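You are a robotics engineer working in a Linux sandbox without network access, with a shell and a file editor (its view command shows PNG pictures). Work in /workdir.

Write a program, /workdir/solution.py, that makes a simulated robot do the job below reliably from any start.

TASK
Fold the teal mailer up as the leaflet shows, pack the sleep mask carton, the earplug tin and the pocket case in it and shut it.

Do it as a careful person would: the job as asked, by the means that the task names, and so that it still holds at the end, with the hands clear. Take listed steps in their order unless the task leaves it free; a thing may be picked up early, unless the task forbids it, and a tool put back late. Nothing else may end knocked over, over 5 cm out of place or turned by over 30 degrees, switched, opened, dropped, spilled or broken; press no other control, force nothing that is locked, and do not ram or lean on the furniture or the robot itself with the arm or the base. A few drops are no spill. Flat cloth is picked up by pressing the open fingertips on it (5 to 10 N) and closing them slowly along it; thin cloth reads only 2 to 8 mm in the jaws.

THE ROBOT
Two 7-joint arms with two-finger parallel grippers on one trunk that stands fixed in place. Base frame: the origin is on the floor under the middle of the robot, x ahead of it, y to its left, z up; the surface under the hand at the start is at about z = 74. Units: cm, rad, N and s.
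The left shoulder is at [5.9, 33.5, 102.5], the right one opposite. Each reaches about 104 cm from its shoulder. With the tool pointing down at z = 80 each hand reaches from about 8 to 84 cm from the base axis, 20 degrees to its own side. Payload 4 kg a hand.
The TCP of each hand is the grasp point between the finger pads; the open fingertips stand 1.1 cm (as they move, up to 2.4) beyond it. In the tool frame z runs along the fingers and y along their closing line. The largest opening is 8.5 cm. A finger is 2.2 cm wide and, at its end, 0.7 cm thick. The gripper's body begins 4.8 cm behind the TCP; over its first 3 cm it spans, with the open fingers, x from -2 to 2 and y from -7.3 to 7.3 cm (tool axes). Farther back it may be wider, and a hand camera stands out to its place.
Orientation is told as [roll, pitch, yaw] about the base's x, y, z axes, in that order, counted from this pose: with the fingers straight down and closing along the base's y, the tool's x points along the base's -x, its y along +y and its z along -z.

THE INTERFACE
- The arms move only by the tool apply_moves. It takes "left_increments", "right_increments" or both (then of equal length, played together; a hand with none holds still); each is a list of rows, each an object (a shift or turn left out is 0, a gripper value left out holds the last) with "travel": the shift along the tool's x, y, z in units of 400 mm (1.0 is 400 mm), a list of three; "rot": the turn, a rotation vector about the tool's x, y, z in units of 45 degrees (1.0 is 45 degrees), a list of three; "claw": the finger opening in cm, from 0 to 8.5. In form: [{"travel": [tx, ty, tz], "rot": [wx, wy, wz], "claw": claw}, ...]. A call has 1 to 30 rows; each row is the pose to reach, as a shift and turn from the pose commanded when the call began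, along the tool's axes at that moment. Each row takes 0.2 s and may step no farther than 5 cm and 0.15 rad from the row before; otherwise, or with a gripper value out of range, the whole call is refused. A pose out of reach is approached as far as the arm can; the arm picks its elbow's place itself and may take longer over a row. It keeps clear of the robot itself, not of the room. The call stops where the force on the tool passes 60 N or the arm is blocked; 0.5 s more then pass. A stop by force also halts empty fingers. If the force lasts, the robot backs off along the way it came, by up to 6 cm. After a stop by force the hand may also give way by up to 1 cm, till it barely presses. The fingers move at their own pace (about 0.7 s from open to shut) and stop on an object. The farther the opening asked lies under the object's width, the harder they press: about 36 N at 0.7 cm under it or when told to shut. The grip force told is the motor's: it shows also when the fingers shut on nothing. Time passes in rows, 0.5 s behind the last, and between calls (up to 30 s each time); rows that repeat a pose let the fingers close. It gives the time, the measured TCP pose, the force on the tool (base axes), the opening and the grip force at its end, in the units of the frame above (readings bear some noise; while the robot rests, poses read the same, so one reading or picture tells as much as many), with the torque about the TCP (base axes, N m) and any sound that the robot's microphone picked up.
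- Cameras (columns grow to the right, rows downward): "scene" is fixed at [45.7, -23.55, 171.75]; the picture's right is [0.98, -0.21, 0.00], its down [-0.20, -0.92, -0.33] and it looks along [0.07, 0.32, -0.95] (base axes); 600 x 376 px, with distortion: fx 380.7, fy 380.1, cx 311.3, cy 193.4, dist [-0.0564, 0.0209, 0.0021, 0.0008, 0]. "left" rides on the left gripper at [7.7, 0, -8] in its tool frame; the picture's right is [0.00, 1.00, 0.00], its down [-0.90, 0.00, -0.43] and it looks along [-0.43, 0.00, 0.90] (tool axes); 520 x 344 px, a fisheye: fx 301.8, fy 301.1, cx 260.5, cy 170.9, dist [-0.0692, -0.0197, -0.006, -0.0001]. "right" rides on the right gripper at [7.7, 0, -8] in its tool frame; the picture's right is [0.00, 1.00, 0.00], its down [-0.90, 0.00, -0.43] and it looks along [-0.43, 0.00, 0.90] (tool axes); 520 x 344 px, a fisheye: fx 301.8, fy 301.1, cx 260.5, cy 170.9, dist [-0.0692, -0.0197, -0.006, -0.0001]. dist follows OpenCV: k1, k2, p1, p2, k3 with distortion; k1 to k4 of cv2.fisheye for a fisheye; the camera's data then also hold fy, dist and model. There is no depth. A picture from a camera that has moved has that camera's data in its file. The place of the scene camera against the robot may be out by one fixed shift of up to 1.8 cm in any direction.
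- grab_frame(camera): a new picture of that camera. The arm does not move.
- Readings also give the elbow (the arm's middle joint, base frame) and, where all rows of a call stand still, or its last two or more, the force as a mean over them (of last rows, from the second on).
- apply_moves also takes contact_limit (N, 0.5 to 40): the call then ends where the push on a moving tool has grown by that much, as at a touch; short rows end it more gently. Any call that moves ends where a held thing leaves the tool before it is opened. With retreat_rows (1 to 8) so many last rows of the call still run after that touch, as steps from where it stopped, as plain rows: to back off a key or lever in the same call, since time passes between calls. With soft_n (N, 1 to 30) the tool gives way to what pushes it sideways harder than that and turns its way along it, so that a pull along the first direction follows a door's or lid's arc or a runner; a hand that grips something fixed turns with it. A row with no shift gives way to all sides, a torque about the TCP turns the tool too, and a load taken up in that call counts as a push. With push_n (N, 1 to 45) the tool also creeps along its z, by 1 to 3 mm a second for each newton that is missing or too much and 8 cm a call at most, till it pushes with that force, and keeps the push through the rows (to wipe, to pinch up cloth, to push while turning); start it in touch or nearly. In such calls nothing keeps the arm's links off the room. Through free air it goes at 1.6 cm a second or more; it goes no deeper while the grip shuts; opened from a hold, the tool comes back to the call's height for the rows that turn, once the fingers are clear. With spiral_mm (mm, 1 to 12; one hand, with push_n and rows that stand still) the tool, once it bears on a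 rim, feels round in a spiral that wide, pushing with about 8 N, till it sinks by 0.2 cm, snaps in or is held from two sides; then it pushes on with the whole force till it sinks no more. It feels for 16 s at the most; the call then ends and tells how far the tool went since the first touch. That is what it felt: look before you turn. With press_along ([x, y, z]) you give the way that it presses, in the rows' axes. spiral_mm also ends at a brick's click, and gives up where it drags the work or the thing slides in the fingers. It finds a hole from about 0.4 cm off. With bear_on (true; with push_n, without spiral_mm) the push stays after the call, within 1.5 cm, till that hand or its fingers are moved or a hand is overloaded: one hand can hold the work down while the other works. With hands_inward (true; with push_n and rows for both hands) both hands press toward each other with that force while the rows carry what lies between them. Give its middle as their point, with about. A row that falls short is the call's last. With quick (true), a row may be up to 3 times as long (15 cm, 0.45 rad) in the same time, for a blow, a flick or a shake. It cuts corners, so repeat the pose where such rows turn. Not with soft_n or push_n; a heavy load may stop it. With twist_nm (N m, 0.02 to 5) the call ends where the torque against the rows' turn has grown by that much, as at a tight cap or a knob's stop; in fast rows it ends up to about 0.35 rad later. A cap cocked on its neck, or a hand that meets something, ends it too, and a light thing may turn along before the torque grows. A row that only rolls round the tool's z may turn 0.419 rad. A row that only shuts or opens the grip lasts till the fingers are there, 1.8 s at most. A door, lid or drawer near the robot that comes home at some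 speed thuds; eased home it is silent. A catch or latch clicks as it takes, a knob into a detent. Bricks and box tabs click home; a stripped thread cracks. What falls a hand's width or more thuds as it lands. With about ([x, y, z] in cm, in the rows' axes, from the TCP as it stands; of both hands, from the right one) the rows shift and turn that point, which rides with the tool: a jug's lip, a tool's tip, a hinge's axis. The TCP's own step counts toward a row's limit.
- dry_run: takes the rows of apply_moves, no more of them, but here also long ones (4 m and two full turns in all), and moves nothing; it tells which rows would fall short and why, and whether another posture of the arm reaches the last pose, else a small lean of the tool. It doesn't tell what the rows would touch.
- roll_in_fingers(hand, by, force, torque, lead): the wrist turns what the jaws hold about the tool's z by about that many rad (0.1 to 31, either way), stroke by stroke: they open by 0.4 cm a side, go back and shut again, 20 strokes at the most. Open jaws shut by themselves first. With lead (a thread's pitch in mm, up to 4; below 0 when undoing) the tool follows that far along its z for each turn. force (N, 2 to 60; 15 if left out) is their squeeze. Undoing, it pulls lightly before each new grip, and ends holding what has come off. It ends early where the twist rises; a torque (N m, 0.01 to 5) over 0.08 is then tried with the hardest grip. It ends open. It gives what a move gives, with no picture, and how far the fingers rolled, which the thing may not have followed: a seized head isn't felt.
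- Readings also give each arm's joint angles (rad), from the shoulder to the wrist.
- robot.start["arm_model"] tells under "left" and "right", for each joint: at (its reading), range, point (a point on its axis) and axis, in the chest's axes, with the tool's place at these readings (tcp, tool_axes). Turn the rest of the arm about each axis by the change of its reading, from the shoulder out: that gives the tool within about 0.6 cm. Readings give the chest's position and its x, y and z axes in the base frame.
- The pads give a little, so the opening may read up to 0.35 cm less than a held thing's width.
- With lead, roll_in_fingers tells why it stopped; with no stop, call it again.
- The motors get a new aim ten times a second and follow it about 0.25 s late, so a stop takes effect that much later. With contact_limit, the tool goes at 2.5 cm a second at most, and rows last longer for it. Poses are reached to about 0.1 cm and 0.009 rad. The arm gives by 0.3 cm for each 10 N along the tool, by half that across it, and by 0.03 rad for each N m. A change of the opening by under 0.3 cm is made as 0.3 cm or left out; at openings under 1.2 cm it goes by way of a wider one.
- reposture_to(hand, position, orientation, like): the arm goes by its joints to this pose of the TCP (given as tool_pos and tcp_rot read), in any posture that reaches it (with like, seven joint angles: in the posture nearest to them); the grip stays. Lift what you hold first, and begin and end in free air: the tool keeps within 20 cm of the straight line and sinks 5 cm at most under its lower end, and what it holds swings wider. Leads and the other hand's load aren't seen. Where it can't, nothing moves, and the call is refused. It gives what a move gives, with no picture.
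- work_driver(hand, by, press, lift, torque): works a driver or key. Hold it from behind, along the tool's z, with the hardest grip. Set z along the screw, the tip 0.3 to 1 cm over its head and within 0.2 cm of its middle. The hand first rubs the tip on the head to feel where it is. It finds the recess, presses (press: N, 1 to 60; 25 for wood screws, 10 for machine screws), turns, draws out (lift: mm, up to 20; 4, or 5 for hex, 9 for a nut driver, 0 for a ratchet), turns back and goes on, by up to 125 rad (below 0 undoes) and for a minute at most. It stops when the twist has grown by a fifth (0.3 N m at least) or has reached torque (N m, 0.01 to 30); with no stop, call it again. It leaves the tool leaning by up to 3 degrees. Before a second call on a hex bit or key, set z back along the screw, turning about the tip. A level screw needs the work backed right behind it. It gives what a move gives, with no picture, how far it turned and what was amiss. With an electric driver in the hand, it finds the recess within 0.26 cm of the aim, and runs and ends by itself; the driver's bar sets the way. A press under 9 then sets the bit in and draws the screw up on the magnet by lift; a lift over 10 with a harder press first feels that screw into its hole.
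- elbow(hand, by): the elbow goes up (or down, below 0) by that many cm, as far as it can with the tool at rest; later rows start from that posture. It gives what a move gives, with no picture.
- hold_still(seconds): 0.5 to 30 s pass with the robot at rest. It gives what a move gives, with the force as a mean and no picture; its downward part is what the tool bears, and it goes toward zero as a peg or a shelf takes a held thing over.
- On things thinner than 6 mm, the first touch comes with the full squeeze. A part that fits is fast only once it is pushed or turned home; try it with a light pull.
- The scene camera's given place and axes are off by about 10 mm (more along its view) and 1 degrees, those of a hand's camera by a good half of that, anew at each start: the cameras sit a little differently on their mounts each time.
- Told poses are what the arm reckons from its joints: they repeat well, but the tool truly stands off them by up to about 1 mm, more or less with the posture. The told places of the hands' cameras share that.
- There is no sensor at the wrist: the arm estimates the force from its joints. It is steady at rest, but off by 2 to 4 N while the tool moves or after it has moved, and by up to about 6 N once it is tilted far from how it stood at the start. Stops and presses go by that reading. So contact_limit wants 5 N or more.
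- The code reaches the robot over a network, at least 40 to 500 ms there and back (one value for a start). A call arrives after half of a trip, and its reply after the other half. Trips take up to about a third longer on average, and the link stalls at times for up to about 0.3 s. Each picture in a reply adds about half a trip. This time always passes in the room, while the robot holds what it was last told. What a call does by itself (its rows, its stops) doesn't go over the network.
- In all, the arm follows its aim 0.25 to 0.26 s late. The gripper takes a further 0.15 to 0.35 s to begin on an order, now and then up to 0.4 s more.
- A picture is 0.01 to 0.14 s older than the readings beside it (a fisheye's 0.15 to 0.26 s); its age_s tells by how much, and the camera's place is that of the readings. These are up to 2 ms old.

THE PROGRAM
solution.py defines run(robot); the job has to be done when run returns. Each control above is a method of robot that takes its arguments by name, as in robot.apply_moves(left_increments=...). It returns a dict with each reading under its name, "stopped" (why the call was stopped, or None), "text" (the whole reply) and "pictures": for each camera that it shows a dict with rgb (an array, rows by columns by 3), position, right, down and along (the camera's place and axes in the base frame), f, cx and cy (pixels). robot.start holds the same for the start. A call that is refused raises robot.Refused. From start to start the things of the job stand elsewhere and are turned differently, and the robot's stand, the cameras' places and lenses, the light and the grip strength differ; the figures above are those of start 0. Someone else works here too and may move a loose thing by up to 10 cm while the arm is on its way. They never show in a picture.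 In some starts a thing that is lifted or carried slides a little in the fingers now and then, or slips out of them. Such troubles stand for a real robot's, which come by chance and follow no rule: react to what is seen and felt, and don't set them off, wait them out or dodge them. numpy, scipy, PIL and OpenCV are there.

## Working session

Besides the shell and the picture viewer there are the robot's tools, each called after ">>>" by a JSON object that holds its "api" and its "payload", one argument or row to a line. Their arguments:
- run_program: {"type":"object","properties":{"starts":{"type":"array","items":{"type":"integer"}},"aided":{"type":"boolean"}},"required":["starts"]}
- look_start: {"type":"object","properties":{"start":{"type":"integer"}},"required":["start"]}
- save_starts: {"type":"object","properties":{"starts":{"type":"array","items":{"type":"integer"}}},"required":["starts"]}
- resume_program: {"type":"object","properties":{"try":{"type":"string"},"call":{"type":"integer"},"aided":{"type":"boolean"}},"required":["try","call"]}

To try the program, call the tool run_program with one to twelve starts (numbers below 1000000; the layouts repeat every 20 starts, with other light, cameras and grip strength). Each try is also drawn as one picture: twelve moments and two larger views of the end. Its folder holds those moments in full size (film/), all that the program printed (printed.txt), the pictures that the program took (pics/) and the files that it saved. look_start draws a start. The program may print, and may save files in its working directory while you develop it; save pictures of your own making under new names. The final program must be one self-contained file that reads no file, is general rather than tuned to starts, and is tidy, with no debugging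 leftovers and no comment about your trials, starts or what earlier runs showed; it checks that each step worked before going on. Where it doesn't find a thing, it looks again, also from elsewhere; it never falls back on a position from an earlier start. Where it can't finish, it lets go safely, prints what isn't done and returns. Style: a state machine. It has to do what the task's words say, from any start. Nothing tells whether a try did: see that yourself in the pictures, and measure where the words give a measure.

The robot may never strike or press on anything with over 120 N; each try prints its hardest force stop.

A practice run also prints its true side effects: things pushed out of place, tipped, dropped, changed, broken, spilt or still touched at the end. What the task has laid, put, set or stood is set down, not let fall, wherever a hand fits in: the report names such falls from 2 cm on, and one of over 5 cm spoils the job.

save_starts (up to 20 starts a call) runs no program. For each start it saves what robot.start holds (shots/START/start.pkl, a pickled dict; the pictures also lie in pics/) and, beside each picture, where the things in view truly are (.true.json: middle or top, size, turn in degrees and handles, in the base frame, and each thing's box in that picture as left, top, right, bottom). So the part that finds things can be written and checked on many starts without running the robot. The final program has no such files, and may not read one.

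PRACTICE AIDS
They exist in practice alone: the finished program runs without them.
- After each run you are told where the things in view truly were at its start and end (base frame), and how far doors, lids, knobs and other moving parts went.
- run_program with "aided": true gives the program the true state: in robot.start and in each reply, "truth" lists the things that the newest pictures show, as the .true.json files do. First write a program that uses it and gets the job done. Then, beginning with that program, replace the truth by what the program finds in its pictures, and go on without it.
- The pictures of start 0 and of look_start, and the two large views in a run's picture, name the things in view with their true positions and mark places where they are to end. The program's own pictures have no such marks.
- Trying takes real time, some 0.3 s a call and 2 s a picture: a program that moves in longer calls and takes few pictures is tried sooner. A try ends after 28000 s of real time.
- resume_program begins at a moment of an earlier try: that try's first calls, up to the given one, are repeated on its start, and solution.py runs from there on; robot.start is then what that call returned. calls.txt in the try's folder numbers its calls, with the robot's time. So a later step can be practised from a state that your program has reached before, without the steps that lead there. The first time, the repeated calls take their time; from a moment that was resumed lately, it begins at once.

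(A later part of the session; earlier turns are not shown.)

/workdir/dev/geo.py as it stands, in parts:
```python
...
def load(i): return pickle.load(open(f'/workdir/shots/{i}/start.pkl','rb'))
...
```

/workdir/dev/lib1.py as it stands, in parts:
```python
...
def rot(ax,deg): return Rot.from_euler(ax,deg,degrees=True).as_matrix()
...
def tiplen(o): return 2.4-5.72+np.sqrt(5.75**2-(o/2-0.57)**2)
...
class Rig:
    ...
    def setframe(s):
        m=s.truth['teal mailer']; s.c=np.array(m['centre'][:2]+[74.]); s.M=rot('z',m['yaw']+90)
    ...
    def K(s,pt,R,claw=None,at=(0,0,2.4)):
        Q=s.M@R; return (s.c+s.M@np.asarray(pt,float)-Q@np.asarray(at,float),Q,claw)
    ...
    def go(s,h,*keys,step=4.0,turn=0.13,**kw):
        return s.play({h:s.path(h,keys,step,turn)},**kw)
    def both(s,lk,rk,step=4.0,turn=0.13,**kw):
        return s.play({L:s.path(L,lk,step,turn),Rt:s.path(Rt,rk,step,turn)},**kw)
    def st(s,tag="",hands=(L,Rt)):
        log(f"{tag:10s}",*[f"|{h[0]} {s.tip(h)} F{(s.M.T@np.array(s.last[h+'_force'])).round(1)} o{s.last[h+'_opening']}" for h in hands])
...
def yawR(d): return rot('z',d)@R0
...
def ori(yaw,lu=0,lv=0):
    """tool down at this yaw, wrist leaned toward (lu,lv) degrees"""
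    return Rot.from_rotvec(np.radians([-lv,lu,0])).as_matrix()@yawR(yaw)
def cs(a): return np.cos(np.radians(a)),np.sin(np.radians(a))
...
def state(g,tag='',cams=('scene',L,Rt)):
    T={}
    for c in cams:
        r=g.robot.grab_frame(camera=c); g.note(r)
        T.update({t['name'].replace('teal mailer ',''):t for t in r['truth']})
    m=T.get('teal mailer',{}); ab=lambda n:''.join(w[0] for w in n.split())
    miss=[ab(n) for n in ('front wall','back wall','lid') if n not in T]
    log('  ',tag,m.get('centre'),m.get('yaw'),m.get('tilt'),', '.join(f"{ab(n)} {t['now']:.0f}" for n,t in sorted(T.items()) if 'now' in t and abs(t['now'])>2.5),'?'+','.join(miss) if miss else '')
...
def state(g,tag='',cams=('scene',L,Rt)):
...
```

View /workdir/runs/049_start11/film.png

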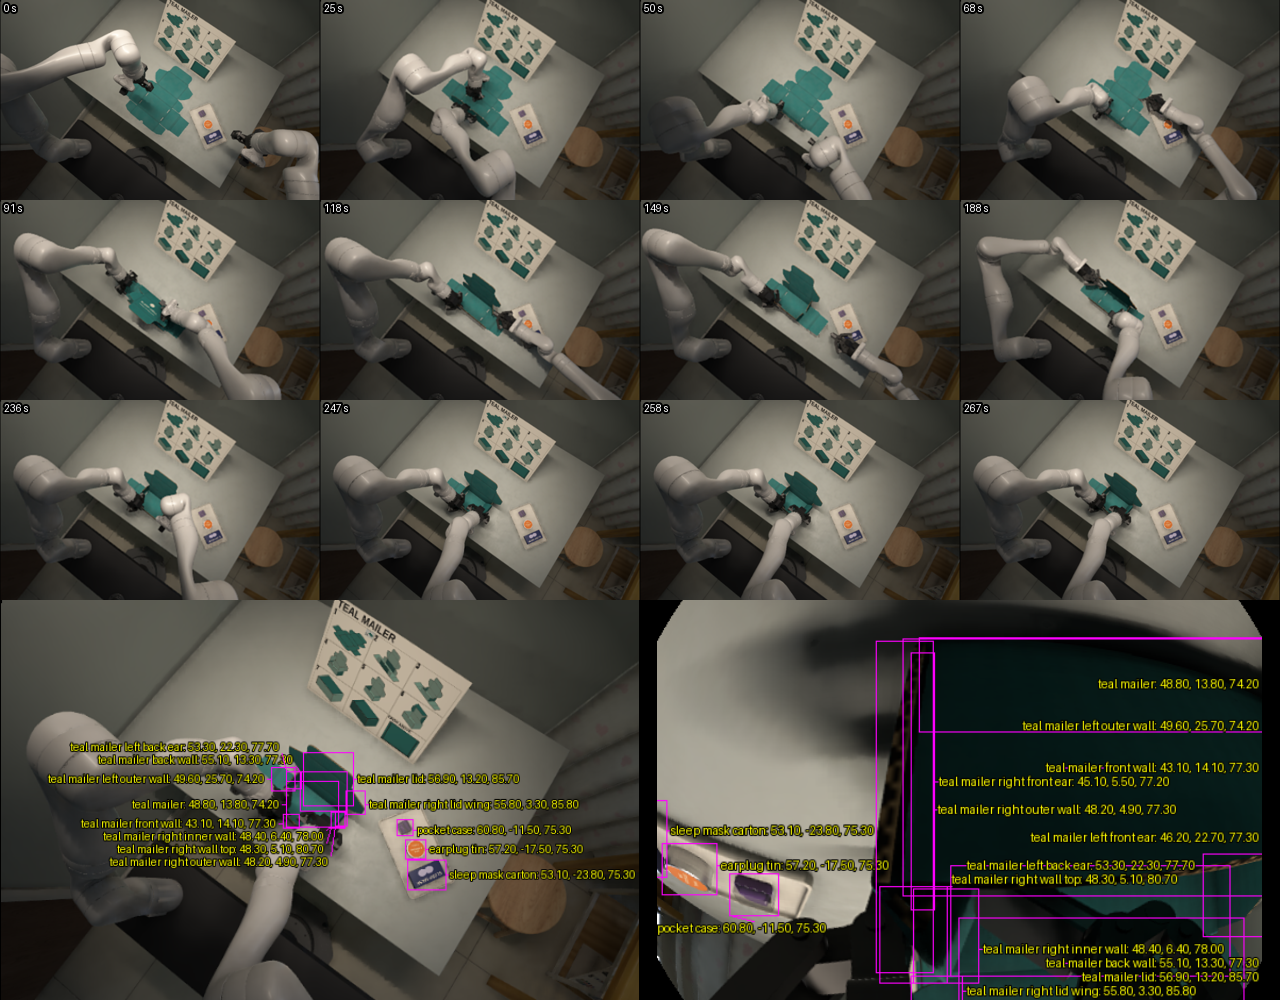

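```bash
cd /workdir; for r in 034 035 038 039 040; do echo == $r; sed -n '/^def main/,$p' runs/${r}_start11/solution.py; cut -c1-200 runs/${r}_start11/log.txt; done
```

```text
== 034
def main(robot):
    g=Rig(robot); setf(g,48.5,14.5,-94); K=g.K
    def C(o,z): return K((0,-(8.97-max(o,0.9)/2),z),ori(0),o,(0,0,tiplen(max(o,1))))
    for o,z in ((2.5,1.75),(2.1,1.45),(1.7,1.15),(1.3,0.85),(0,0.6)):
        g.go(Rt,C(o,z),step=0.08); g.st(f'{o} {z}',[Rt]); state(g,cams=('scene',Rt))
    g.go(Rt,C(3,0.6)); state(g,cams=('scene',Rt))
2.5 1.75   |r [ 0.04 -7.71  1.75] F[-1.3  0.8  2.6] o2.55
    [48.6, 14.5, 74.1] -94.0 0 bw 91, fw 84, lbe 79, lfe 85, rbe 90, rfe 90, riw 76, row 90, rwt 86 ?l
2.1 1.45   |r [ 0.04 -7.82  1.67] F[-2.7 -1.2  7.1] o2.24
    [48.6, 14.5, 74.1] -94.0 0 bw 91, lbe 79, lfe 85, rbe 90, rfe 90, riw 80, rlw 9, row 90, rwt 86 ?fw,l
1.7 1.15   |r [ 0.03 -7.91  1.68] F[-2.4 -1.2  9.9] o2.13
    [48.6, 14.5, 74.1] -94.0 0 bw 91, lbe 79, lfe 85, rbe 90, rfe 89, riw 84, rlw 9, row 89, rwt 83 ?fw,l
1.3 0.85   |r [ 0.07 -8.09  1.64] F[-3.2 -2.1 15.1] o1.71
    [48.6, 14.5, 74.1] -94.0 0 bw 91, lbe 79, lfe 85, rbe 90, rfe 90, riw 96, rlw 8, row 89, rwt 75 ?fw,l
0 0.6      |r [ 0.1  -8.23  1.54] F[-3.2 -0.6 17.6] o0.91
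    [48.7, 14.7, 74.1] -94.0 0 lbe 83, lfe 85, rbe 90, rfe 90, riw 110, rlw 8, row 90, rwt 70 ?fw,bw
    [48.8, 15.0, 74.1] -94.0 0 fw 82, lbe 90, lfe 85, rbe 90, rfe 90, riw 109, row 90, rwt 70 ?bw
== 035
def main(robot):
    g=Rig(robot); setf(g,48.8,15.0,-94); K=g.K
    p,R=g.cmd[Rt]
    g.go(Rt,(p+[0,0,9],R,3),step=1.5); state(g,'up')
    g.go(Rt,K((-0.5,-8.2,8),ori(0),0)); 
    for z in (6.8,6.5,6.2,5.9,5.6):
        g.go(Rt,K((-0.5,-8.2,z),ori(0),0),step=0.2); g.st(f'{z}',[Rt]); state(g,cams=('scene',Rt))
    g.go(Rt,K((-0.5,-8.2,11),ori(0),0)); state(g,'off')
    lift(g,L,8); state(g,'free')
   up [48.8, 15.0, 74.1] -94.0 0 bw 91, lbe 90, lfe 85, rfe 90, riw 109, rlw 8, row 90, rwt 70 ?fw
6.8        |r [-0.43 -8.18  6.79] F[-1.5  0.7  0.7] o0.0
    [48.8, 15.0, 74.1] -94.0 0 bw 91, lbe 90, lfe 85, rfe 90, riw 109, rlw 8, row 90, rwt 70 ?fw
6.5        |r [-0.42 -8.15  6.76] F[-2.   0.1  4.5] o0.0
    [48.8, 15.0, 74.1] -94.0 0 bw 91, lbe 90, lfe 85, rfe 90, riw 108, rlw 8, row 90, rwt 71 ?fw
6.2        |r [-0.43 -8.11  6.73] F[-2.9 -1.2  9. ] o0.0
    [48.8, 15.0, 74.1] -94.0 0 bw 91, lbe 91, lfe 85, rfe 90, riw 102, rlw 8, row 90, rwt 77 ?fw
   ! ['heard: click, click']
5.9        |r [-0.43 -8.07  6.68] F[-3.2 -0.2 11.8] o0.0
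    [48.8, 15.0, 74.1] -94.0 0 bw 91, lbe 91, lfe 85, rfe 90, riw 100, rlw 8, row 90, rwt 80 ?fw
5.6        |r [-0.42 -8.05  6.67] F[-4.2 -1.6 16.5] o0.0
    [48.8, 15.0, 74.1] -94.0 0 bw 91, lbe 91, lfe 85, rfe 90, riw 99, rlw 8, row 90, rwt 80 ?fw
   off [48.8, 15.0, 74.1] -94.0 0 bw 91, lbe 91, lfe 85, rfe 90, riw 99, rlw 8, row 90, rwt 81 ?fw
   free [48.7, 15.0, 74.1] -94.0 0 fw 88, lbe 82, lfe 85, rfe 90, riw 99, rlw 8, row 90, rwt 81 ?bw
== 038
def main(robot):
    g=Rig(robot); setf(g,48.7,15.0,-94); K=g.K
    g.both([K((-4,14,20),ori(240,0,20),0),K((0,24,16),ori(180,0,30),0),K((0,26,12),ori(90,0,50),0)],[K((-3,-12,18),ori(-60,0,-10),0),K((-6,-10,18),ori(-270,0,-20),5)])
    state(g); g.setframe()
    pinch_front(g,Rt,88); g.setframe()
    raise_side(g,L,Rt,1)
    roll_half(g,L,1)
    unpinch(g,Rt); state(g,'let go')
    g.go(L,TT(g,1,4.7,5),TT(g,1,4.7,3.5),step=1); g.st('3.5'); state(g)
    g.go(L,K((0,8.48-0.8,2.2),ori(0),3,(0,0,tiplen(3))),step=1); g.st('o3'); state(g)
    close_roll(g,L,1,-0.5)
    [48.7, 15.0, 74.1] -94.0 0 fw 88, rbe 90, rfe 90, riw 99, rlw 8, row 90, rwt 81 ?bw
pinch      |r [-5.65 -3.36  3.11] F[-3.9  2.3 -0.1] o0.27
    [48.7, 15.0, 74.2] -94.0 0 bw 91, fw 90, lbe 81, lfe 85, rbe 90, rfe 90, riw 99, rlw 8, row 90, rwt 81 
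   under [48.6, 14.9, 80.6] -94.0 0 bw 91, fw 90, lfe 85, rbe 90, riw 99, rlw 8, row 90, rwt 81 
   down [48.7, 15.0, 74.2] -94.0 0 bw 91, fw 90, lbe 82, lfe 85, liw 5, low 15, lwt 6, rbe 90, riw 99, row 90, rwt 81 
   60 [48.6, 15.0, 74.2] -94.0 0 fw 90, lbe 86, lfe 87, liw 5, low 56, lwt 6, rbe 90, riw 99, row 90, rwt 81 ?bw,l
top        |l [-0.02  7.5  10.95] F[-1.9 -1.   0.9] o0.0 |r [-5.67 -3.4   3.12] F[-1.4 -1.1  1.4] o0.27
   102 [48.7, 14.9, 74.2] -94.0 0 fw 90, lbe 90, lfe 90, liw 9, low 90, lwt 10, rbe 90, riw 99, row 90, rwt 81 ?bw,l
   rest [48.6, 15.0, 74.2] -94.0 0 bw 89, fw 90, lfe 86, rbe 90, riw 99, rlw 8, row 90, rwt 81 
   up [48.7, 15.0, 74.2] -94.0 0 fw 90, lbe 89, lfe 89, liw 3, low 82, lwt 4, rbe 90, rfe 90, riw 99, row 90, rwt 81 ?bw,l
half       |l [0.02 7.46 6.18] F[-1.1 -0.7  1.7] o5.05
    [48.7, 14.9, 74.2] -94.0 0 fw 90, lbe 90, lfe 90, liw 11, low 90, lwt 82, rfe 90, riw 99, row 90, rwt 81 ?bw,l
   let go [48.6, 15.0, 74.1] -94.0 0 bw 89, fw 88, lbe 90, lfe 90, liw 9, low 90, lwt 84, rfe 90, rwt 80 
3.5        |l [0.   7.44 3.22] F[-0.6 -2.4  2.4] o5.09 |r [-6.13 -5.32 13.1 ] F[-3.9  1.1 -1.8] o3.99
    [48.6, 15.1, 74.1] -94.0 0 bw 89, fw 88, lbe 90, lfe 90, liw 32, low 90, lwt 100, rfe 90, riw 99, rlw 8, rwt 80 
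o3         |l [0.06 7.67 2.3 ] F[-0.8  1.1  3.2] o3.04 |r [-6.13 -5.32 13.1 ] F[-3.6  1.3 -1.7] o3.99
    [48.7, 15.2, 74.1] -94.0 0 bw 89, fw 88, lfe 90, liw 52, low 90, lwt 100, riw 99, rlw 8, rwt 80 
2.5 1.75   |l [-0.51  7.64  1.96] F[ 0.1 -1.5  3.5] o2.58
    [48.2, 15.0, 74.1] -94.0 0 bw 89, fw 88, lfe 90, liw 60, low 90, lwt 99, riw 99, rlw 8, rwt 80 
2.1 1.45   |l [-0.51  7.7   1.94] F[-2.  -2.3 10.2] o2.47
    [48.2, 15.0, 74.1] -94.0 0 bw 89, fw 88, lfe 90, liw 62, low 89, lwt 98, riw 99, rlw 8, rwt 80 
1.7 1.15   |l [-0.5   7.73  1.94] F[-3.2 -3.5 14.3] o2.36
    [48.2, 14.9, 74.1] -94.0 0 bw 89, fw 88, lfe 89, liw 67, low 89, lwt 95, riw 99, rlw 8, rwt 80 
1.3 0.85   |l [-0.49  7.8   1.95] F[-5.5 -4.3 21.4] o2.24
    [48.3, 14.9, 74.1] -94.0 0 bw 89, fw 88, lfe 89, liw 74, low 89, lwt 90, riw 99, rlw 8, rwt 80 
0 0.6      |l [-0.48  7.84  1.95] F[-6.1 -6.7 26.8] o2.2
    [48.3, 15.0, 74.1] -94.0 0 bw 89, fw 88, lfe 89, liw 76, low 89, lwt 89, riw 99, rlw 8, rwt 80 
   open [48.4, 16.0, 74.2] -94.0 0 bw 89, fw 88, lfe 89, liw 69, low 89, lwt 88, riw 99, rlw 8, rwt 80 
6.5        |l [-0.46  8.18  6.52] F[ 0.3 -2.   0.6] o2.09
    [48.4, 16.0, 76.5] -94.0 15 bw 89, fw 88, lfe 89, liw 79, low 89, lwt 87, rfe 90, riw 99, rlw 8, rwt 80 
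6.0        |l [-0.51  8.16  6.05] F[-0.5 -0.9  1.6] o2.05
    [48.4, 15.9, 76.2] -94.0 14 bw 89, fw 88, lfe 89, liw 80, low 89, lwt 86, rfe 90, rlw 8, rwt 80 
5.5        |l [-0.43  8.13  5.54] F[-1.  -1.2  1.7] o1.98
    [48.4, 15.7, 75.9] -94.0 12 bw 89, fw 88, lfe 89, liw 82, low 89, lwt 85, rfe 90, rlw 8, rwt 80 
   off [48.4, 15.7, 81.2] -94.0 13 bw 89, fw 88, lfe 89, liw 89, low 89, lwt 80, rfe 90, riw 99, row 90, rwt 80 ?l
== 039
def main(robot):
    g=Rig(robot); setf(g,48.7,15.2,-94); K=g.K; h=L; side=1
    def C(o,z): return K((0,side*(8.97-max(o,0.9)/2),z),ori(0),o,(0,0,tiplen(max(o,1))))
    for o,z in ((2.4,2.3),(1.9,2.35),(1.5,2.3),(1.2,2.1),(0,1.9),(0,1.6)):
        g.go(h,C(o,z),step=0.1); g.st(f'{o} {z}',[h]); state(g,cams=('scene',h))
    g.go(h,K((0,side*8.5,2.2),ori(0),3)); state(g,'open',cams=('scene',h))
2.4 2.3    |l [0.01 7.68 2.17] F[-1.5 -1.5  2.8] o2.47
    [48.6, 15.2, 74.1] -94.0 0 bw 89, fw 88, lbe 90, lfe 90, liw 60, low 90, lwt 99, rfe 90, rwt 80 
1.9 2.35   |l [-0.02  7.99  2.23] F[-1.1 -1.8  0.5] o2.32
    [48.6, 15.3, 74.2] -94.0 0 bw 89, fw 88, lbe 89, lfe 89, liw 65, low 89, lwt 97, rfe 90, rwt 80 
1.5 2.3    |l [-0.03  8.12  2.26] F[-0.2 -2.4  2.4] o2.17
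    [48.7, 15.4, 74.1] -94.0 0 bw 89, fw 88, lbe 89, lfe 89, liw 74, low 89, lwt 90, rfe 90, rwt 80 
1.2 2.1    |l [-0.01  8.18  2.29] F[-1.4 -3.9  7.2] o1.98
    [48.7, 15.3, 74.1] -94.0 0 bw 89, fw 88, lbe 89, lfe 89, liw 82, low 89, lwt 84, rfe 90, rwt 80 
0 1.9      |l [0.   8.25 2.32] F[-1.2 -3.7 11.1] o1.79
    [48.7, 15.3, 74.1] -94.0 0 bw 89, fw 88, lbe 89, lfe 89, liw 89, low 89, lwt 80, rfe 90, rwt 80 
0 1.6      |l [0.04 8.35 2.28] F[-3.4 -2.6 18.8] o1.52
    [48.7, 15.1, 74.1] -94.0 0 bw 89, fw 88, lbe 90, lfe 90, liw 105, low 90, lwt 75, rfe 90, rwt 80 
   open [48.7, 15.2, 74.1] -94.0 0 bw 89, fw 88, lbe 90, lfe 90, liw 99, low 90, lwt 80, rfe 90, rwt 80 
== 040
def main(robot):
    g=Rig(robot); setf(g,48.7,15.2,-94); K=g.K; h=L; side=1; u=-0.5
    g.only=('liw','lwt')
    g.go(h,K((u,side*8.5,8),ori(0),3),K((u,side*8.2,8),ori(0),0)); 
    g.go(h,K((u,side*8.2,5.5),ori(0),0),step=0.3); g.st('press',[h]); state(g,cams=('scene',h))
    g.go(h,K((u,side*8.2,11),ori(0),0)); state(g,'off')
    g.only=('l','llw','rlw','tf','bw')
    g.both([K((-4,16,22),ori(0),0),K((0,26,20),ori(90,0,50),0)],[K((-5,-10,30),ori(-270,0,-25),5)])
    pinch_lid(g,Rt)
    wing(g,L,1,168)
    g.go(L,K((2,20,28),ori(180,0,40),5))
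    unpinch_lid(g,Rt)
    g.both([K((5,13,29),ori(270,0,25),5)],[K((2,-20,28),ori(-180,0,-40),0),K((6,-26,20),ori(-90,0,-50),0)]); state(g); g.setframe()
    pinch_lid(g,L)
    wing(g,Rt,-1,168)
    unpinch_lid(g,L); state(g)
   ! ['heard: click, click']
press      |l [-0.48  8.12  6.49] F[-3.2 -0.9 20.6] o0.0
    [48.7, 15.2, 74.1] -94.0 0 liw 86, lwt 94
   off [48.7, 15.2, 74.1] -94.0 0 liw 86, lwt 93
   ! ['right hand out of reach, approached as far as the arm can: row 2 (row 2: joint 6, 7 at its end (1 is at the shoulder); short by 2.4 cm and 0.017 rad)']
Traceback (most recent call last):
  File "solution.py", line 79, in run
    try: main(robot)
         ~~~~^^^^^^^
  File "solution.py", line 317, in main
    pinch_lid(g,Rt)
    ~~~~~~~~~^^^^^^
  File "solution.py", line 297, in pinch_lid
    g.go(h,P(12,5),P(0,5)); g.go(h,P(0,0)); g.st('lid',[h]); state(g)
    ~~~~^^^^^^^^^^^^^^^^^^
  File "solution.py", line 64, in go
    return s.play({h:s.path(h,keys,step,turn)},**kw)
           ~~~~~~^^^^^^^^^^^^^^^^^^^^^^^^^^^^^^^^^^^
  File "solution.py", line 62, in play
    if any('out of reach' in l or 'short' in l for l in extra): raise Stop()
                                                                ^^^^^^^^^^^^
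<run_path>.Stop
```

```bash
cd /workdir; cat > dev/exp.py <<'EOF'
def main(robot):
    g=Rig(robot); state(g); g.setframe(); K=g.K; h=L
    def P(z,u=0,v=0,a=0,o=8.5): return K((u,v,z),ori(a),o,(0,0,tiplen(o)))
    g.go(h,P(10),P(1.2)); g.go(h,P(0.27-0.35),step=0.3); g.st('press',[h]); state(g,cams=('scene',))
    g.go(h,P(-0.08,-3,0,0),step=1); g.st('shift',[h]); state(g,cams=('scene',))
    g.go(h,P(-0.08,-3,0,-20),turn=0.06); g.st('turn',[h]); state(g,cams=('scene',))
    g.go(h,P(0.1,-3,0,-20));g.st('light',[h])
    g.go(h,P(0.1,-3,0,-40),turn=0.06); g.st('turn',[h]); state(g,cams=('scene',))
    g.go(h,P(-0.4,-3,0,-40));g.st('hard',[h])
    g.go(h,P(-0.4,-3,0,-60),turn=0.06); g.st('turn',[h]); state(g,cams=('scene',))
    g.go(h,P(10,-3,0,-60)); state(g)
EOF
cat dev/lib1.py dev/exp.py > solution.py
```

```text
(no output)
```

>>> {"api": "run_program", "payload": {
  "starts": [5],
  "aided": true
}}

```text
start 5: the program ran to its end; ended at 22 s after 20 calls; force stops 0; side effects: none; picture: runs/050_start5/film.png
truly, at the start (base frame, cm): teal mailer middle [47.4, 19.4, 74.1], turned -17.0 degrees; sleep mask carton middle [60.4, -19.3, 75.3], turned -20.0 degrees; teal mailer inside top [47.5, 19.8, 74.3], turned -17.0 degrees; earplug tin middle [57.5, -26.3, 75.3], turned -32.0 degrees; pocket case middle [55.3, -32.9, 75.3], turned -16.0 degrees; order tray middle [57.7, -25.8, 74.5], turned -22.0 degrees; teal mailer right outer wall middle [58.9, 15.9, 74.1], turned to -0.0 degrees (shut 90.0, open 0.0); teal mailer right front ear middle [55.4, 7.9, 74.1], turned to -0.0 degrees (shut 90.0, open 0.0); teal mailer front wall middle [44.8, 11.0, 74.1], turned to 0.0 degrees (shut 90.0, open 0.0); teal mailer right wall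 top middle [62.2, 14.9, 74.1], turned to 0.0 degrees (shut 90.0, open 0.0); teal mailer right back ear middle [60.4, 24.5, 74.1], turned to 0.0 degrees (shut 90.0, open 0.0); teal mailer back wall middle [50.0, 27.8, 74.1], turned to -0.0 degrees (shut 90.0, open 0.0); teal mailer right inner wall middle [65.5, 13.9, 74.1], turned to 0.0 degrees (shut 90.0, open 0.0); teal mailer left outer wall middle [35.9, 22.9, 74.1], turned to -0.0 degrees (shut 90.0, open 0.0); teal mailer left front ear middle [34.3, 14.3, 74.1], turned to -0.0 degrees (shut 90.0, open 0.0); teal mailer left back ear middle [39.4, 30.9, 74.1], turned to 0.0 degrees (shut 90.0, open 0.0)
truly, at the end (base frame, cm): teal mailer middle [46.9, 17.5, 74.2], turned -18.0 degrees; sleep mask carton middle [60.4, -19.3, 75.3], turned -20.0 degrees; teal mailer inside top [47.0, 17.9, 74.3], turned -18.0 degrees; earplug tin middle [57.5, -26.3, 75.3], turned -32.0 degrees; pocket case middle [55.3, -32.9, 75.3], turned -16.0 degrees; teal mailer front wall middle [44.2, 9.2, 74.2], turned to 0.2 degrees (shut 90.0, open 0.0); teal mailer back wall middle [49.6, 25.9, 74.2], turned to -0.0 degrees (shut 90.0, open 0.0); teal mailer left outer wall middle [35.5, 21.2, 74.2], turned to 0.0 degrees (shut 90.0, open 0.0); teal mailer right outer wall middle [58.3, 13.9, 74.2], turned to 0.2 degrees (shut 90.0, open 0.0); teal mailer left front ear middle [33.8, 12.6, 74.2], turned to 0.0 degrees (shut 90.0, open 0.0); teal mailer right front ear middle [54.8, 5.9, 74.2], turned to 0.0 degrees (shut 90.0, open 0.0); teal mailer left back ear middle [39.1, 29.1, 74.2], turned to 0.0 degrees (shut 90.0, open 0.0); teal mailer right back ear middle [60.0, 22.4, 74.2], turned to 0.0 degrees (shut 90.0, open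 0.0); teal mailer left wall top middle [32.2, 22.2, 74.2], turned to -0.0 degrees (shut 90.0, open 0.0); teal mailer right wall top middle [61.7, 12.8, 74.2], turned to -0.0 degrees (shut 90.0, open 0.0); teal mailer lid middle [52.2, 34.2, 74.1], turned to 0.0 degrees (shut 90.0, open 0.0)
truly, parts that move: teal mailer right outer wall turns from 90 (shut) to 0 (open) degrees: -0 at the start, -0 to 0.2 on the way, 0.2 at the end; teal mailer right front ear turns from 90 (shut) to 0 (open) degrees: -0 at the start, -0 to -0 on the way, 0 at the end; teal mailer front wall turns from 90 (shut) to 0 (open) degrees: 0 at the start, 0 to 0.2 on the way, 0.2 at the end; teal mailer right wall top turns from 90 (shut) to 0 (open) degrees: 0 at the start, 0 to 0 on the way, -0 at the end; teal mailer right back ear turns from 90 (shut) to 0 (open) degrees: 0 at the start, 0 to 0 on the way, 0 at the end; teal mailer back wall turns from 90 (shut) to 0 (open) degrees: -0 at the start, -0 to -0 on the way, -0 at the end; teal mailer right inner wall turns from 90 (shut) to 0 (open) degrees: 0 at the start, 0 to 0 on the way, 0 at the end; teal mailer left outer wall turns from 90 (shut) to 0 (open) degrees: -0 at the start, -0 to -0 on the way, 0 at the end
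```

```bash
cd /workdir; dev/lg
```

```text
runs/050_start5
    [47.4, 19.4, 74.1] -17.0 0 
press      |l [-0.02 -0.01 -1.03] F[1.  2.5 6.4] o8.57
    [47.4, 19.4, 74.1] -17.0 0 
shift      |l [-2.78 -0.08 -1.  ] F[3.1 0.6 5.2] o8.57
    [46.9, 17.4, 74.1] -17.0 0 
turn       |l [-3.03 -0.07 -1.03] F[-1.2  0.3  4.6] o8.57
    [46.9, 17.4, 74.1] -17.0 0 
light      |l [-3.05 -0.07 -1.02] F[-1.3 -0.8  1.1] o8.57
turn       |l [-3.05  0.   -1.  ] F[-3.2  0.4  3.5] o8.52
    [46.9, 17.5, 74.1] -17.0 0 
hard       |l [-3.04 -0.01 -1.03] F[-3.4  2.5 13.2] o8.57
turn       |l [-2.98 -0.24 -1.18] F[-1.3 -1.   8.9] o8.71
    [47.0, 17.5, 74.1] -18.0 0 
   ! ['stopped in row 3 (left hand): the held thing left the tool; the commanded pose is now the measured one']
    [46.9, 17.5, 74.2] -18.0 0 
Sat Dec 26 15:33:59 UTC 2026
```

```bash
cd /workdir; cat dev/survey.py; cat dev/rect.py; python3 -c "
import json
for c in ('scene','left'):
    t=json.load(open(f'shots/5/pics/000_{c}.true.json'))
    print(t.keys())
    for x in t['things']:
        if 'wall' not in x['name'] and 'ear' not in x['name'].split(): print(x)
"; ls tmp | head -50
```

```text
from geo import *
import glob
tiles=[]
for i in range(20):
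    S=load(i); T={}
    for c in ('scene','left','right'): T.update(truth(i,c))
    f=lambda n:(T[n]['centre'][:2]+[T[n].get('yaw')]) if n in T else None
    print(i,'M',f('teal mailer'),'tray',f('order tray'),'leaf',T.get('leaflet',{}).get('centre'),T.get('leaflet',{}).get('yaw'),[T[n]['size'] for n in ('sleep mask carton','earplug tin','pocket case') if n in T and i<0], T['teal mailer']['foot_top_z'] if 'teal mailer' in T else '')
    p=S['pictures']['scene']
    xs,ys=np.meshgrid(np.arange(100,5,-0.42),np.arange(80,-50,-0.42),indexing='ij')
    uv=project(p,np.c_[xs.ravel(),ys.ravel(),np.full(xs.size,74.)]).reshape(*xs.shape,2).astype('f4')
    im=cv2.remap(p['rgb'],uv[...,0],uv[...,1],cv2.INTER_LINEAR); im=np.clip(im*(140/np.percentile(im,85)),0,255).astype('u1')
    for x in (20,40,60,80): cv2.line(im,(0,int((100-x)/.42)),(8,int((100-x)/.42)),(255,255,0))
    for y in (-40,-20,0,20,40,60): cv2.line(im,(int((80-y)/.42),0),(int((80-y)/.42),8 if y else 20),(255,255,0))
    cv2.putText(im,str(i),(12,22),0,0.6,(255,255,0),2); tiles.append(im)
cv2.imwrite('/tmp/m.png',np.vstack([np.hstack(tiles[r*5:r*5+5]) for r in range(4)])[:,:,::-1])
sz={(n,tuple(truth(i,c)[n]['size'])) for i in range(20) for c in ('scene','right') for n in truth(i,c) if 'size' in truth(i,c)[n]}
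print(sorted(sz))
from geo import *
def rectify(p,c,yaw,z,xr,yr,s):
    # picture: up = +u (toward lid), left = +v
    u=np.arange(xr[1],xr[0],-1/s); v=np.arange(yr[1],yr[0],-1/s)
    U,V=np.meshgrid(u,v,indexing='ij')
    a=np.radians(yaw+90)
    P=np.stack([c[0]+U*np.cos(a)-V*np.sin(a),c[1]+U*np.sin(a)+V*np.cos(a),np.full(U.shape,z)],-1)
    uv=project(p,P).reshape(U.shape+(2,)).astype(np.float32)
    return cv2.remap(p['rgb'],uv[...,0],uv[...,1],cv2.INTER_CUBIC)[:,:,::-1].copy()
if __name__=='__main__':
    s=30; xr=(-14,30); yr=(-4,24)
    ims=[rectify(loadpic(f'../runs/003_start0/pics/{n}_left.png'),(48.2,17),-74,74.25,xr,yr,s) for n in ('022','024')]
    im=ims[0].copy(); k=int((30-8)*s); im[:k]=ims[1][:k]
    for u in range(xr[0],xr[1],2):
        y=int((xr[1]-u)*s); cv2.line(im,(0,y),(12,y),(0,0,255),1); cv2.putText(im,str(u),(14,y+4),0,0.4,(0,0,255),1)
    for v in range(yr[0],yr[1],2):
        x=int((yr[1]-v)*s); cv2.line(im,(x,0),(x,12),(0,0,255),1); cv2.putText(im,str(v),(x-4,24),0,0.4,(0,0,255),1)
    cv2.imwrite('../tmp/a.png',im)
dict_keys(['time_s', 'things'])
{'name': 'teal mailer', 'centre': [47.4, 19.4, 74.1], 'size': [17.6, 11.3, 0.3], 'yaw': -17.0, 'tilt': 0, 'foot_top_z': [74.0, 74.3], 'box': [253, 131, 315, 178]}
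{'name': 'sleep mask carton', 'centre': [60.4, -19.3, 75.3], 'size': [9.5, 4.8, 1.8], 'yaw': -20.0, 'tilt': 0, 'foot_top_z': [74.4, 76.2], 'box': [374, 208, 410, 233]}
{'name': 'teal mailer inside', 'top': [47.5, 19.8, 74.3], 'size': [13.2, 8.6], 'yaw': -17.0}
{'name': 'earplug tin', 'centre': [57.5, -26.3, 75.3], 'size': [5.3, 5.3, 1.8], 'yaw': -32.0, 'tilt': 0, 'foot_top_z': [74.4, 76.2], 'box': [391, 235, 410, 253]}
{'name': 'pocket case', 'centre': [55.3, -32.9, 75.3], 'size': [3.5, 3.5, 1.8], 'yaw': -16.0, 'tilt': 0, 'foot_top_z': [74.4, 76.2], 'box': [402, 259, 418, 274]}
{'name': 'order tray', 'centre': [57.7, -25.8, 74.5], 'size': [14.0, 24.0, 1.1], 'yaw': -22.0, 'tilt': 0, 'foot_top_z': [74.0, 75.1], 'box': [366, 201, 430, 288]}
dict_keys(['time_s', 'things'])
{'name': 'teal mailer', 'centre': [47.4, 19.4, 74.1], 'size': [17.6, 11.3, 0.3], 'yaw': -17.0, 'tilt': 0, 'foot_top_z': [74.0, 74.3], 'box': [234, -20, 376, 137]}
{'name': 'sleep mask carton', 'centre': [60.4, -19.3, 75.3], 'size': [9.5, 4.8, 1.8], 'yaw': -20.0, 'tilt': 0, 'foot_top_z': [74.4, 76.2], 'box': [40, 125, 68, 190]}
{'name': 'teal mailer inside', 'top': [47.5, 19.8, 74.3], 'size': [13.2, 8.6], 'yaw': -17.0}
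{'name': 'earplug tin', 'centre': [57.5, -26.3, 75.3], 'size': [5.3, 5.3, 1.8], 'yaw': -32.0, 'tilt': 0, 'foot_top_z': [74.4, 76.2], 'box': [16, 128, 39, 162]}
{'name': 'pocket case', 'centre': [55.3, -32.9, 75.3], 'size': [3.5, 3.5, 1.8], 'yaw': -16.0, 'tilt': 0, 'foot_top_z': [74.4, 76.2], 'box': [0, 123, 15, 148]}
{'name': 'order tray', 'centre': [57.7, -25.8, 74.5], 'size': [14.0, 24.0, 1.1], 'yaw': -22.0, 'tilt': 0, 'foot_top_z': [74.0, 75.1], 'box': [-6, 69, 88, 202]}
a.png
b.png
m.png
sc0.png
sc1.png
```

```bash
cd /workdir/dev; python3 survey.py | cut -c1-160 | head -20
```

```text
0 M [48.2, 17.0, -74.0] tray None leaf None None [] [74.0, 74.3]
1 M [38.6, 24.8, -46.0] tray [37.4, -15.8, -132.0] leaf None None [] [74.0, 74.3]
2 M [36.8, 25.8, -103.0] tray None leaf None None [] [74.0, 74.3]
3 M [54.5, 20.7, -71.0] tray [60.1, -16.9, 171.0] leaf None None [] [74.0, 74.3]
4 M [36.3, 22.9, -107.0] tray [54.2, -22.0, -154.0] leaf None None [] [74.0, 74.3]
5 M [47.4, 19.4, -17.0] tray [57.7, -25.8, -22.0] leaf None None [] [74.0, 74.3]
6 M [41.0, 30.4, -86.0] tray [39.3, -5.5, -80.0] leaf [82.3, 28.4, 87.3] -105.0 [] [74.0, 74.3]
7 M [42.6, 23.0, -140.0] tray [58.1, -20.4, -7.0] leaf None None [] [74.0, 74.3]
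8 M [37.2, 19.8, -117.0] tray [48.1, -14.9, 109.0] leaf None None [] [74.0, 74.3]
9 M [40.2, 24.1, -117.0] tray [46.9, -13.9, -13.0] leaf None None [] [74.0, 74.3]
10 M [51.6, 23.6, -55.0] tray None leaf None None [] [74.0, 74.3]
11 M [48.5, 13.8, -94.0] tray [57.0, -17.9, 146.0] leaf None None [] [74.0, 74.3]
12 M [39.8, 23.8, -118.0] tray [56.2, -10.5, -96.0] leaf None None [] [74.0, 74.3]
13 M [44.3, 32.8, -88.0] tray [44.9, -12.3, 108.0] leaf None None [] [74.0, 74.3]
14 M [49.6, 9.8, -48.0] tray [56.1, -27.8, 62.0] leaf None None [] [74.0, 74.3]
15 M [38.7, 20.5, -118.0] tray [58.8, -7.3, -64.0] leaf None None [] [74.0, 74.3]
16 M [39.5, 10.4, -46.0] tray [38.9, -17.2, -117.0] leaf None None [] [74.0, 74.3]
17 M [44.0, 22.2, -112.0] tray [52.7, -9.9, 104.0] leaf [81.9, 20.6, 87.3] -88.0 [] [74.0, 74.3]
18 M [36.7, 18.7, -115.0] tray None leaf None None [] [74.0, 74.3]
19 M [42.0, 17.9, -117.0] tray [46.0, -19.8, -112.0] leaf None None [] [74.0, 74.3]
```

View /tmp/m.png

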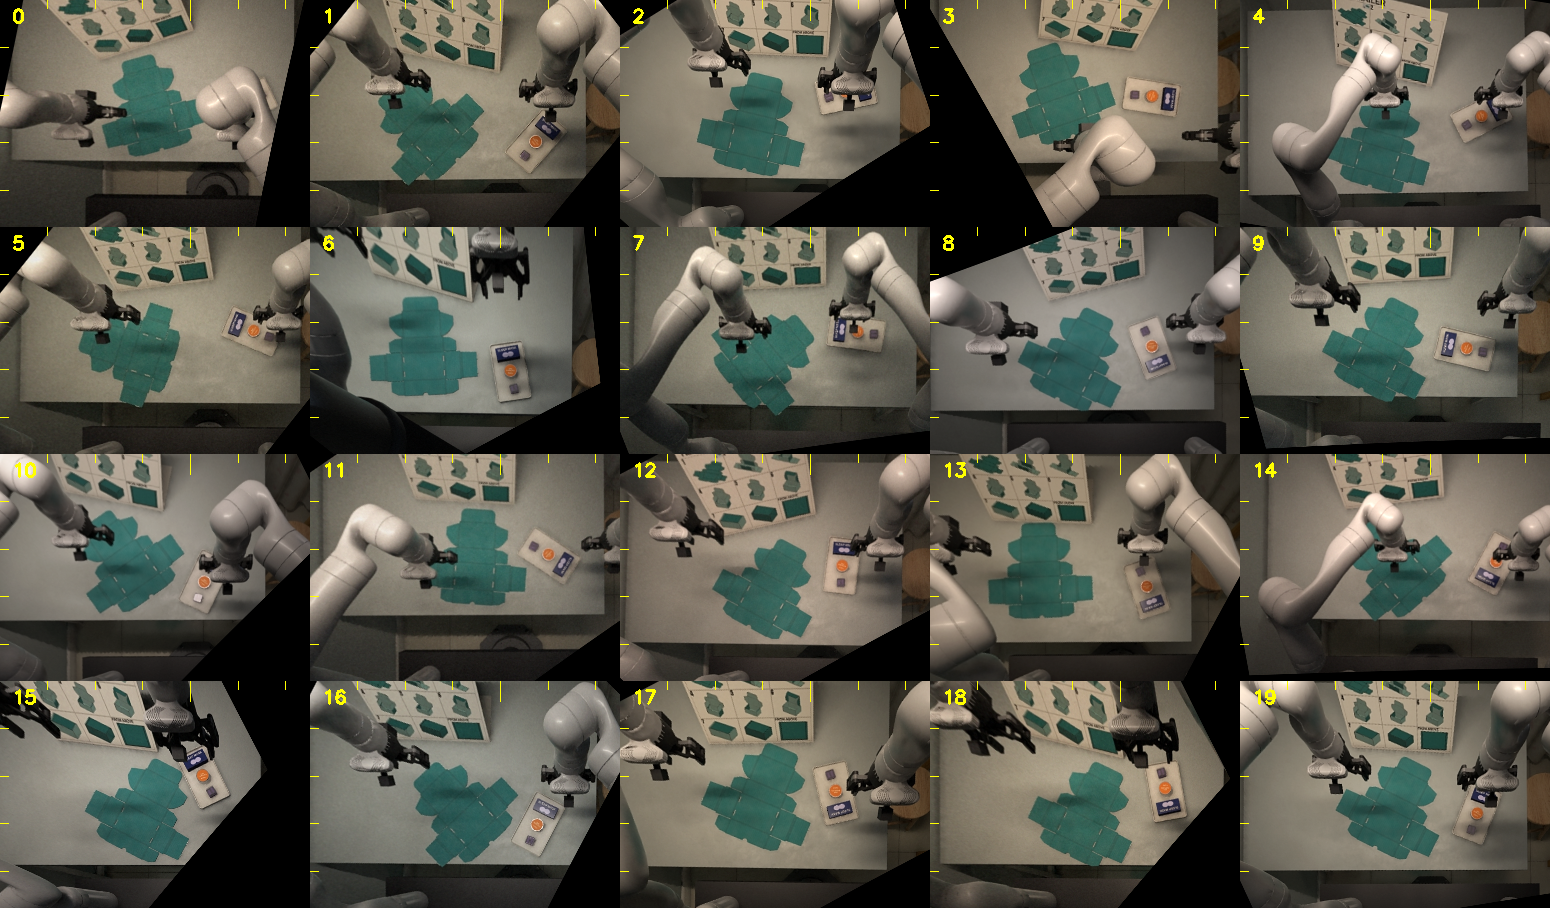

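```bash
cd /workdir; cat > dev/exp.py <<'EOF'
def main(robot):
    g=Rig(robot); state(g); g.setframe(); K=g.K
    def P(side,z,a=0,du=0,dv=0):
        c,s=cs(a); r=18.5*side
        p=K((du-s*r,dv+c*r,z),ori(0))[0]
        return (p,yawR(0 if side<0 else 0),0)
    g.both([P(1,10),P(1,1.2)],[P(-1,10),P(-1,1.2)]); g.both([P(1,-0.2)],[P(-1,-0.2)],step=0.3); g.st('press'); state(g,cams=('scene',))
    def arc(a0,a1,z,**kw):
        A=np.linspace(a0,a1,9)[1:]
        g.both([P(1,z,a,**kw) for a in A],[P(-1,z,a,**kw) for a in A]); g.st(f'{a1}'); state(g,cams=('scene',))
    arc(0,-20,-0.2)
    g.both([P(1,-0.7,-20)],[P(-1,-0.7,-20)],step=0.3)
    arc(-20,-40,-0.7)
    g.both([P(1,0.05,-40)],[P(-1,0.05,-40)],step=0.3)
    arc(-40,-60,0.05)
    g.both([P(1,-0.2,-60)],[P(-1,-0.2,-60)],step=0.3)
    g.both([P(1,-0.2,-60,6,0)],[P(-1,-0.2,-60,6,0)],step=1); g.st('shift'); state(g,cams=('scene',))
    g.both([P(1,10,-60,6,0)],[P(-1,10,-60,6,0)]); state(g)
EOF
cat dev/lib1.py dev/exp.py > solution.py
```

```text
(no output)
```

>>> {"api": "run_program", "payload": {
  "starts": [5],
  "aided": true
}}

```text
start 5: the program ran to its end; ended at 5 s after 4 calls; force stops 0; side effects: none; picture: runs/051_start5/film.png
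truly, at the start (base frame, cm): teal mailer middle [47.4, 19.4, 74.1], turned -17.0 degrees; sleep mask carton middle [60.4, -19.3, 75.3], turned -20.0 degrees; teal mailer inside top [47.5, 19.8, 74.3], turned -17.0 degrees; earplug tin middle [57.5, -26.3, 75.3], turned -32.0 degrees; pocket case middle [55.3, -32.9, 75.3], turned -16.0 degrees; order tray middle [57.7, -25.8, 74.5], turned -22.0 degrees; teal mailer right outer wall middle [58.9, 15.9, 74.1], turned to -0.0 degrees (shut 90.0, open 0.0); teal mailer right front ear middle [55.4, 7.9, 74.1], turned to -0.0 degrees (shut 90.0, open 0.0); teal mailer front wall middle [44.8, 11.0, 74.1], turned to 0.0 degrees (shut 90.0, open 0.0); teal mailer right wall top middle [62.2, 14.9, 74.1], turned to 0.0 degrees (shut 90.0, open 0.0); teal mailer right back ear middle [60.4, 24.5, 74.1], turned to 0.0 degrees (shut 90.0, open 0.0); teal mailer back wall middle [50.0, 27.8, 74.1], turned to -0.0 degrees (shut 90.0, open 0.0); teal mailer right inner wall middle [65.5, 13.9, 74.1], turned to 0.0 degrees (shut 90.0, open 0.0); teal mailer left outer wall middle [35.9, 22.9, 74.1], turned to -0.0 degrees (shut 90.0, open 0.0); teal mailer left front ear middle [34.3, 14.3, 74.1], turned to -0.0 degrees (shut 90.0, open 0.0); teal mailer left back ear middle [39.4, 30.9, 74.1], turned to 0.0 degrees (shut 90.0, open 0.0)
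truly, at the end (base frame, cm): teal mailer middle [47.4, 19.4, 74.1], turned -17.0 degrees; sleep mask carton middle [60.4, -19.3, 75.3], turned -20.0 degrees; teal mailer inside top [47.5, 19.8, 74.3], turned -17.0 degrees; earplug tin middle [57.5, -26.3, 75.3], turned -32.0 degrees; pocket case middle [55.3, -32.9, 75.3], turned -16.0 degrees; teal mailer left inner wall middle [29.3, 24.9, 74.1], turned to 0.0 degrees (shut 90.0, open 0.0); teal mailer left wall top middle [32.6, 23.9, 74.1], turned to 0.0 degrees (shut 90.0, open 0.0); teal mailer left outer wall middle [35.9, 22.9, 74.1], turned to -0.0 degrees (shut 90.0, open 0.0); teal mailer left back ear middle [39.4, 30.9, 74.1], turned to 0.0 degrees (shut 90.0, open 0.0); teal mailer left front ear middle [34.3, 14.3, 74.1], turned to -0.0 degrees (shut 90.0, open 0.0); teal mailer right inner wall middle [65.5, 13.9, 74.1], turned to 0.0 degrees (shut 90.0, open 0.0); teal mailer right wall top middle [62.2, 14.9, 74.1], turned to 0.0 degrees (shut 90.0, open 0.0); teal mailer right outer wall middle [58.9, 15.9, 74.1], turned to -0.0 degrees (shut 90.0, open 0.0); teal mailer right front ear middle [55.4, 7.9, 74.1], turned to -0.0 degrees (shut 90.0, open 0.0); teal mailer left lid wing middle [42.9, 39.0, 74.1], turned to 0.0 degrees (shut 90.0, open 0.0); teal mailer right back ear middle [60.4, 24.5, 74.1], turned to 0.0 degrees (shut 90.0, open 0.0)
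truly, parts that move: teal mailer right outer wall turns from 90 (shut) to 0 (open) degrees: -0 at the start, -0 to -0 on the way, -0 at the end; teal mailer right front ear turns from 90 (shut) to 0 (open) degrees: -0 at the start, -0 to -0 on the way, -0 at the end; teal mailer front wall turns from 90 (shut) to 0 (open) degrees: 0 at the start, 0 to 0 on the way, 0 at the end; teal mailer right wall top turns from 90 (shut) to 0 (open) degrees: 0 at the start, 0 to 0 on the way, 0 at the end; teal mailer right back ear turns from 90 (shut) to 0 (open) degrees: 0 at the start, 0 to 0 on the way, 0 at the end; teal mailer back wall turns from 90 (shut) to 0 (open) degrees: -0 at the start, -0 to -0 on the way, -0 at the end; teal mailer right inner wall turns from 90 (shut) to 0 (open) degrees: 0 at the start, 0 to 0 on the way, 0 at the end; teal mailer left outer wall turns from 90 (shut) to 0 (open) degrees: -0 at the start, -0 to -0 on the way, -0 at the end
```

```bash
cd /workdir; dev/lg
```

```text
runs/051_start5
    [47.4, 19.4, 74.1] -17.0 0 
   ! ['right hand out of reach, approached as far as the arm can: row 12 (row 12: joint 4 at its end (1 is at the shoulder); short by 1.0 cm and 0.0 rad)']
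Traceback (most recent call last):
  File "solution.py", line 79, in run
    try: main(robot)
         ~~~~^^^^^^^
  File "solution.py", line 365, in main
    g.both([P(1,10),P(1,1.2)],[P(-1,10),P(-1,1.2)]); g.both([P(1,-0.2)],[P(-1,-0.2)],step=0.3); g.st('press'); state(g,cams=('scene',))
    ~~~~~~^^^^^^^^^^^^^^^^^^^^^^^^^^^^^^^^^^^^^^^^^
  File "solution.py", line 66, in both
    return s.play({L:s.path(L,lk,step,turn),Rt:s.path(Rt,rk,step,turn)},**kw)
           ~~~~~~^^^^^^^^^^^^^^^^^^^^^^^^^^^^^^^^^^^^^^^^^^^^^^^^^^^^^^^^^^^^
  File "solution.py", line 62, in play
    if any('out of reach' in l or 'short' in l for l in extra): raise Stop()
                                                                ^^^^^^^^^^^^
<run_path>.Stop

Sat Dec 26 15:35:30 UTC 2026
```

```bash
cd /workdir; cat > dev/exp.py <<'EOF'
def main(robot):
    g=Rig(robot); state(g); g.setframe(); K=g.K
    def P(side,z,a=0,du=0,dv=0):
        q=rot('z',a)@np.array([8.5*side,10.8*side,z])+[du,dv,0]
        p=g.c+g.M@q; R=ori(0,-8*(side<0),-8*(side<0))
        return (p-R[:,2]*2.4,R,0)
    g.both([P(1,10),P(1,1.2)],[P(-1,10),P(-1,1.2)]); g.both([P(1,-0.2)],[P(-1,-0.1)],step=0.3); g.st('press'); state(g,cams=('scene',))
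    def arc(a0,a1,z,**kw):
        A=np.linspace(a0,a1,9)[1:]
        g.both([P(1,z,a,**kw) for a in A],[P(-1,z+.1,a,**kw) for a in A]); g.st(f'{a1}'); state(g,cams=('scene',))
    arc(0,-20,-0.2)
    g.both([P(1,-0.7,-20)],[P(-1,-0.6,-20)],step=0.3)
    arc(-20,-40,-0.7)
    g.both([P(1,0.05,-40)],[P(-1,0.15,-40)],step=0.3)
    arc(-40,-60,0.05)
    g.both([P(1,-0.2,-60)],[P(-1,-0.1,-60)],step=0.3)
    g.both([P(1,-0.2,-60,6,0)],[P(-1,-0.1,-60,6,0)],step=1); g.st('shift'); state(g,cams=('scene',))
    g.both([P(1,10,-60,6,0)],[P(-1,10,-60,6,0)]); state(g)
EOF
cat dev/lib1.py dev/exp.py > solution.py
```

```text
(no output)
```

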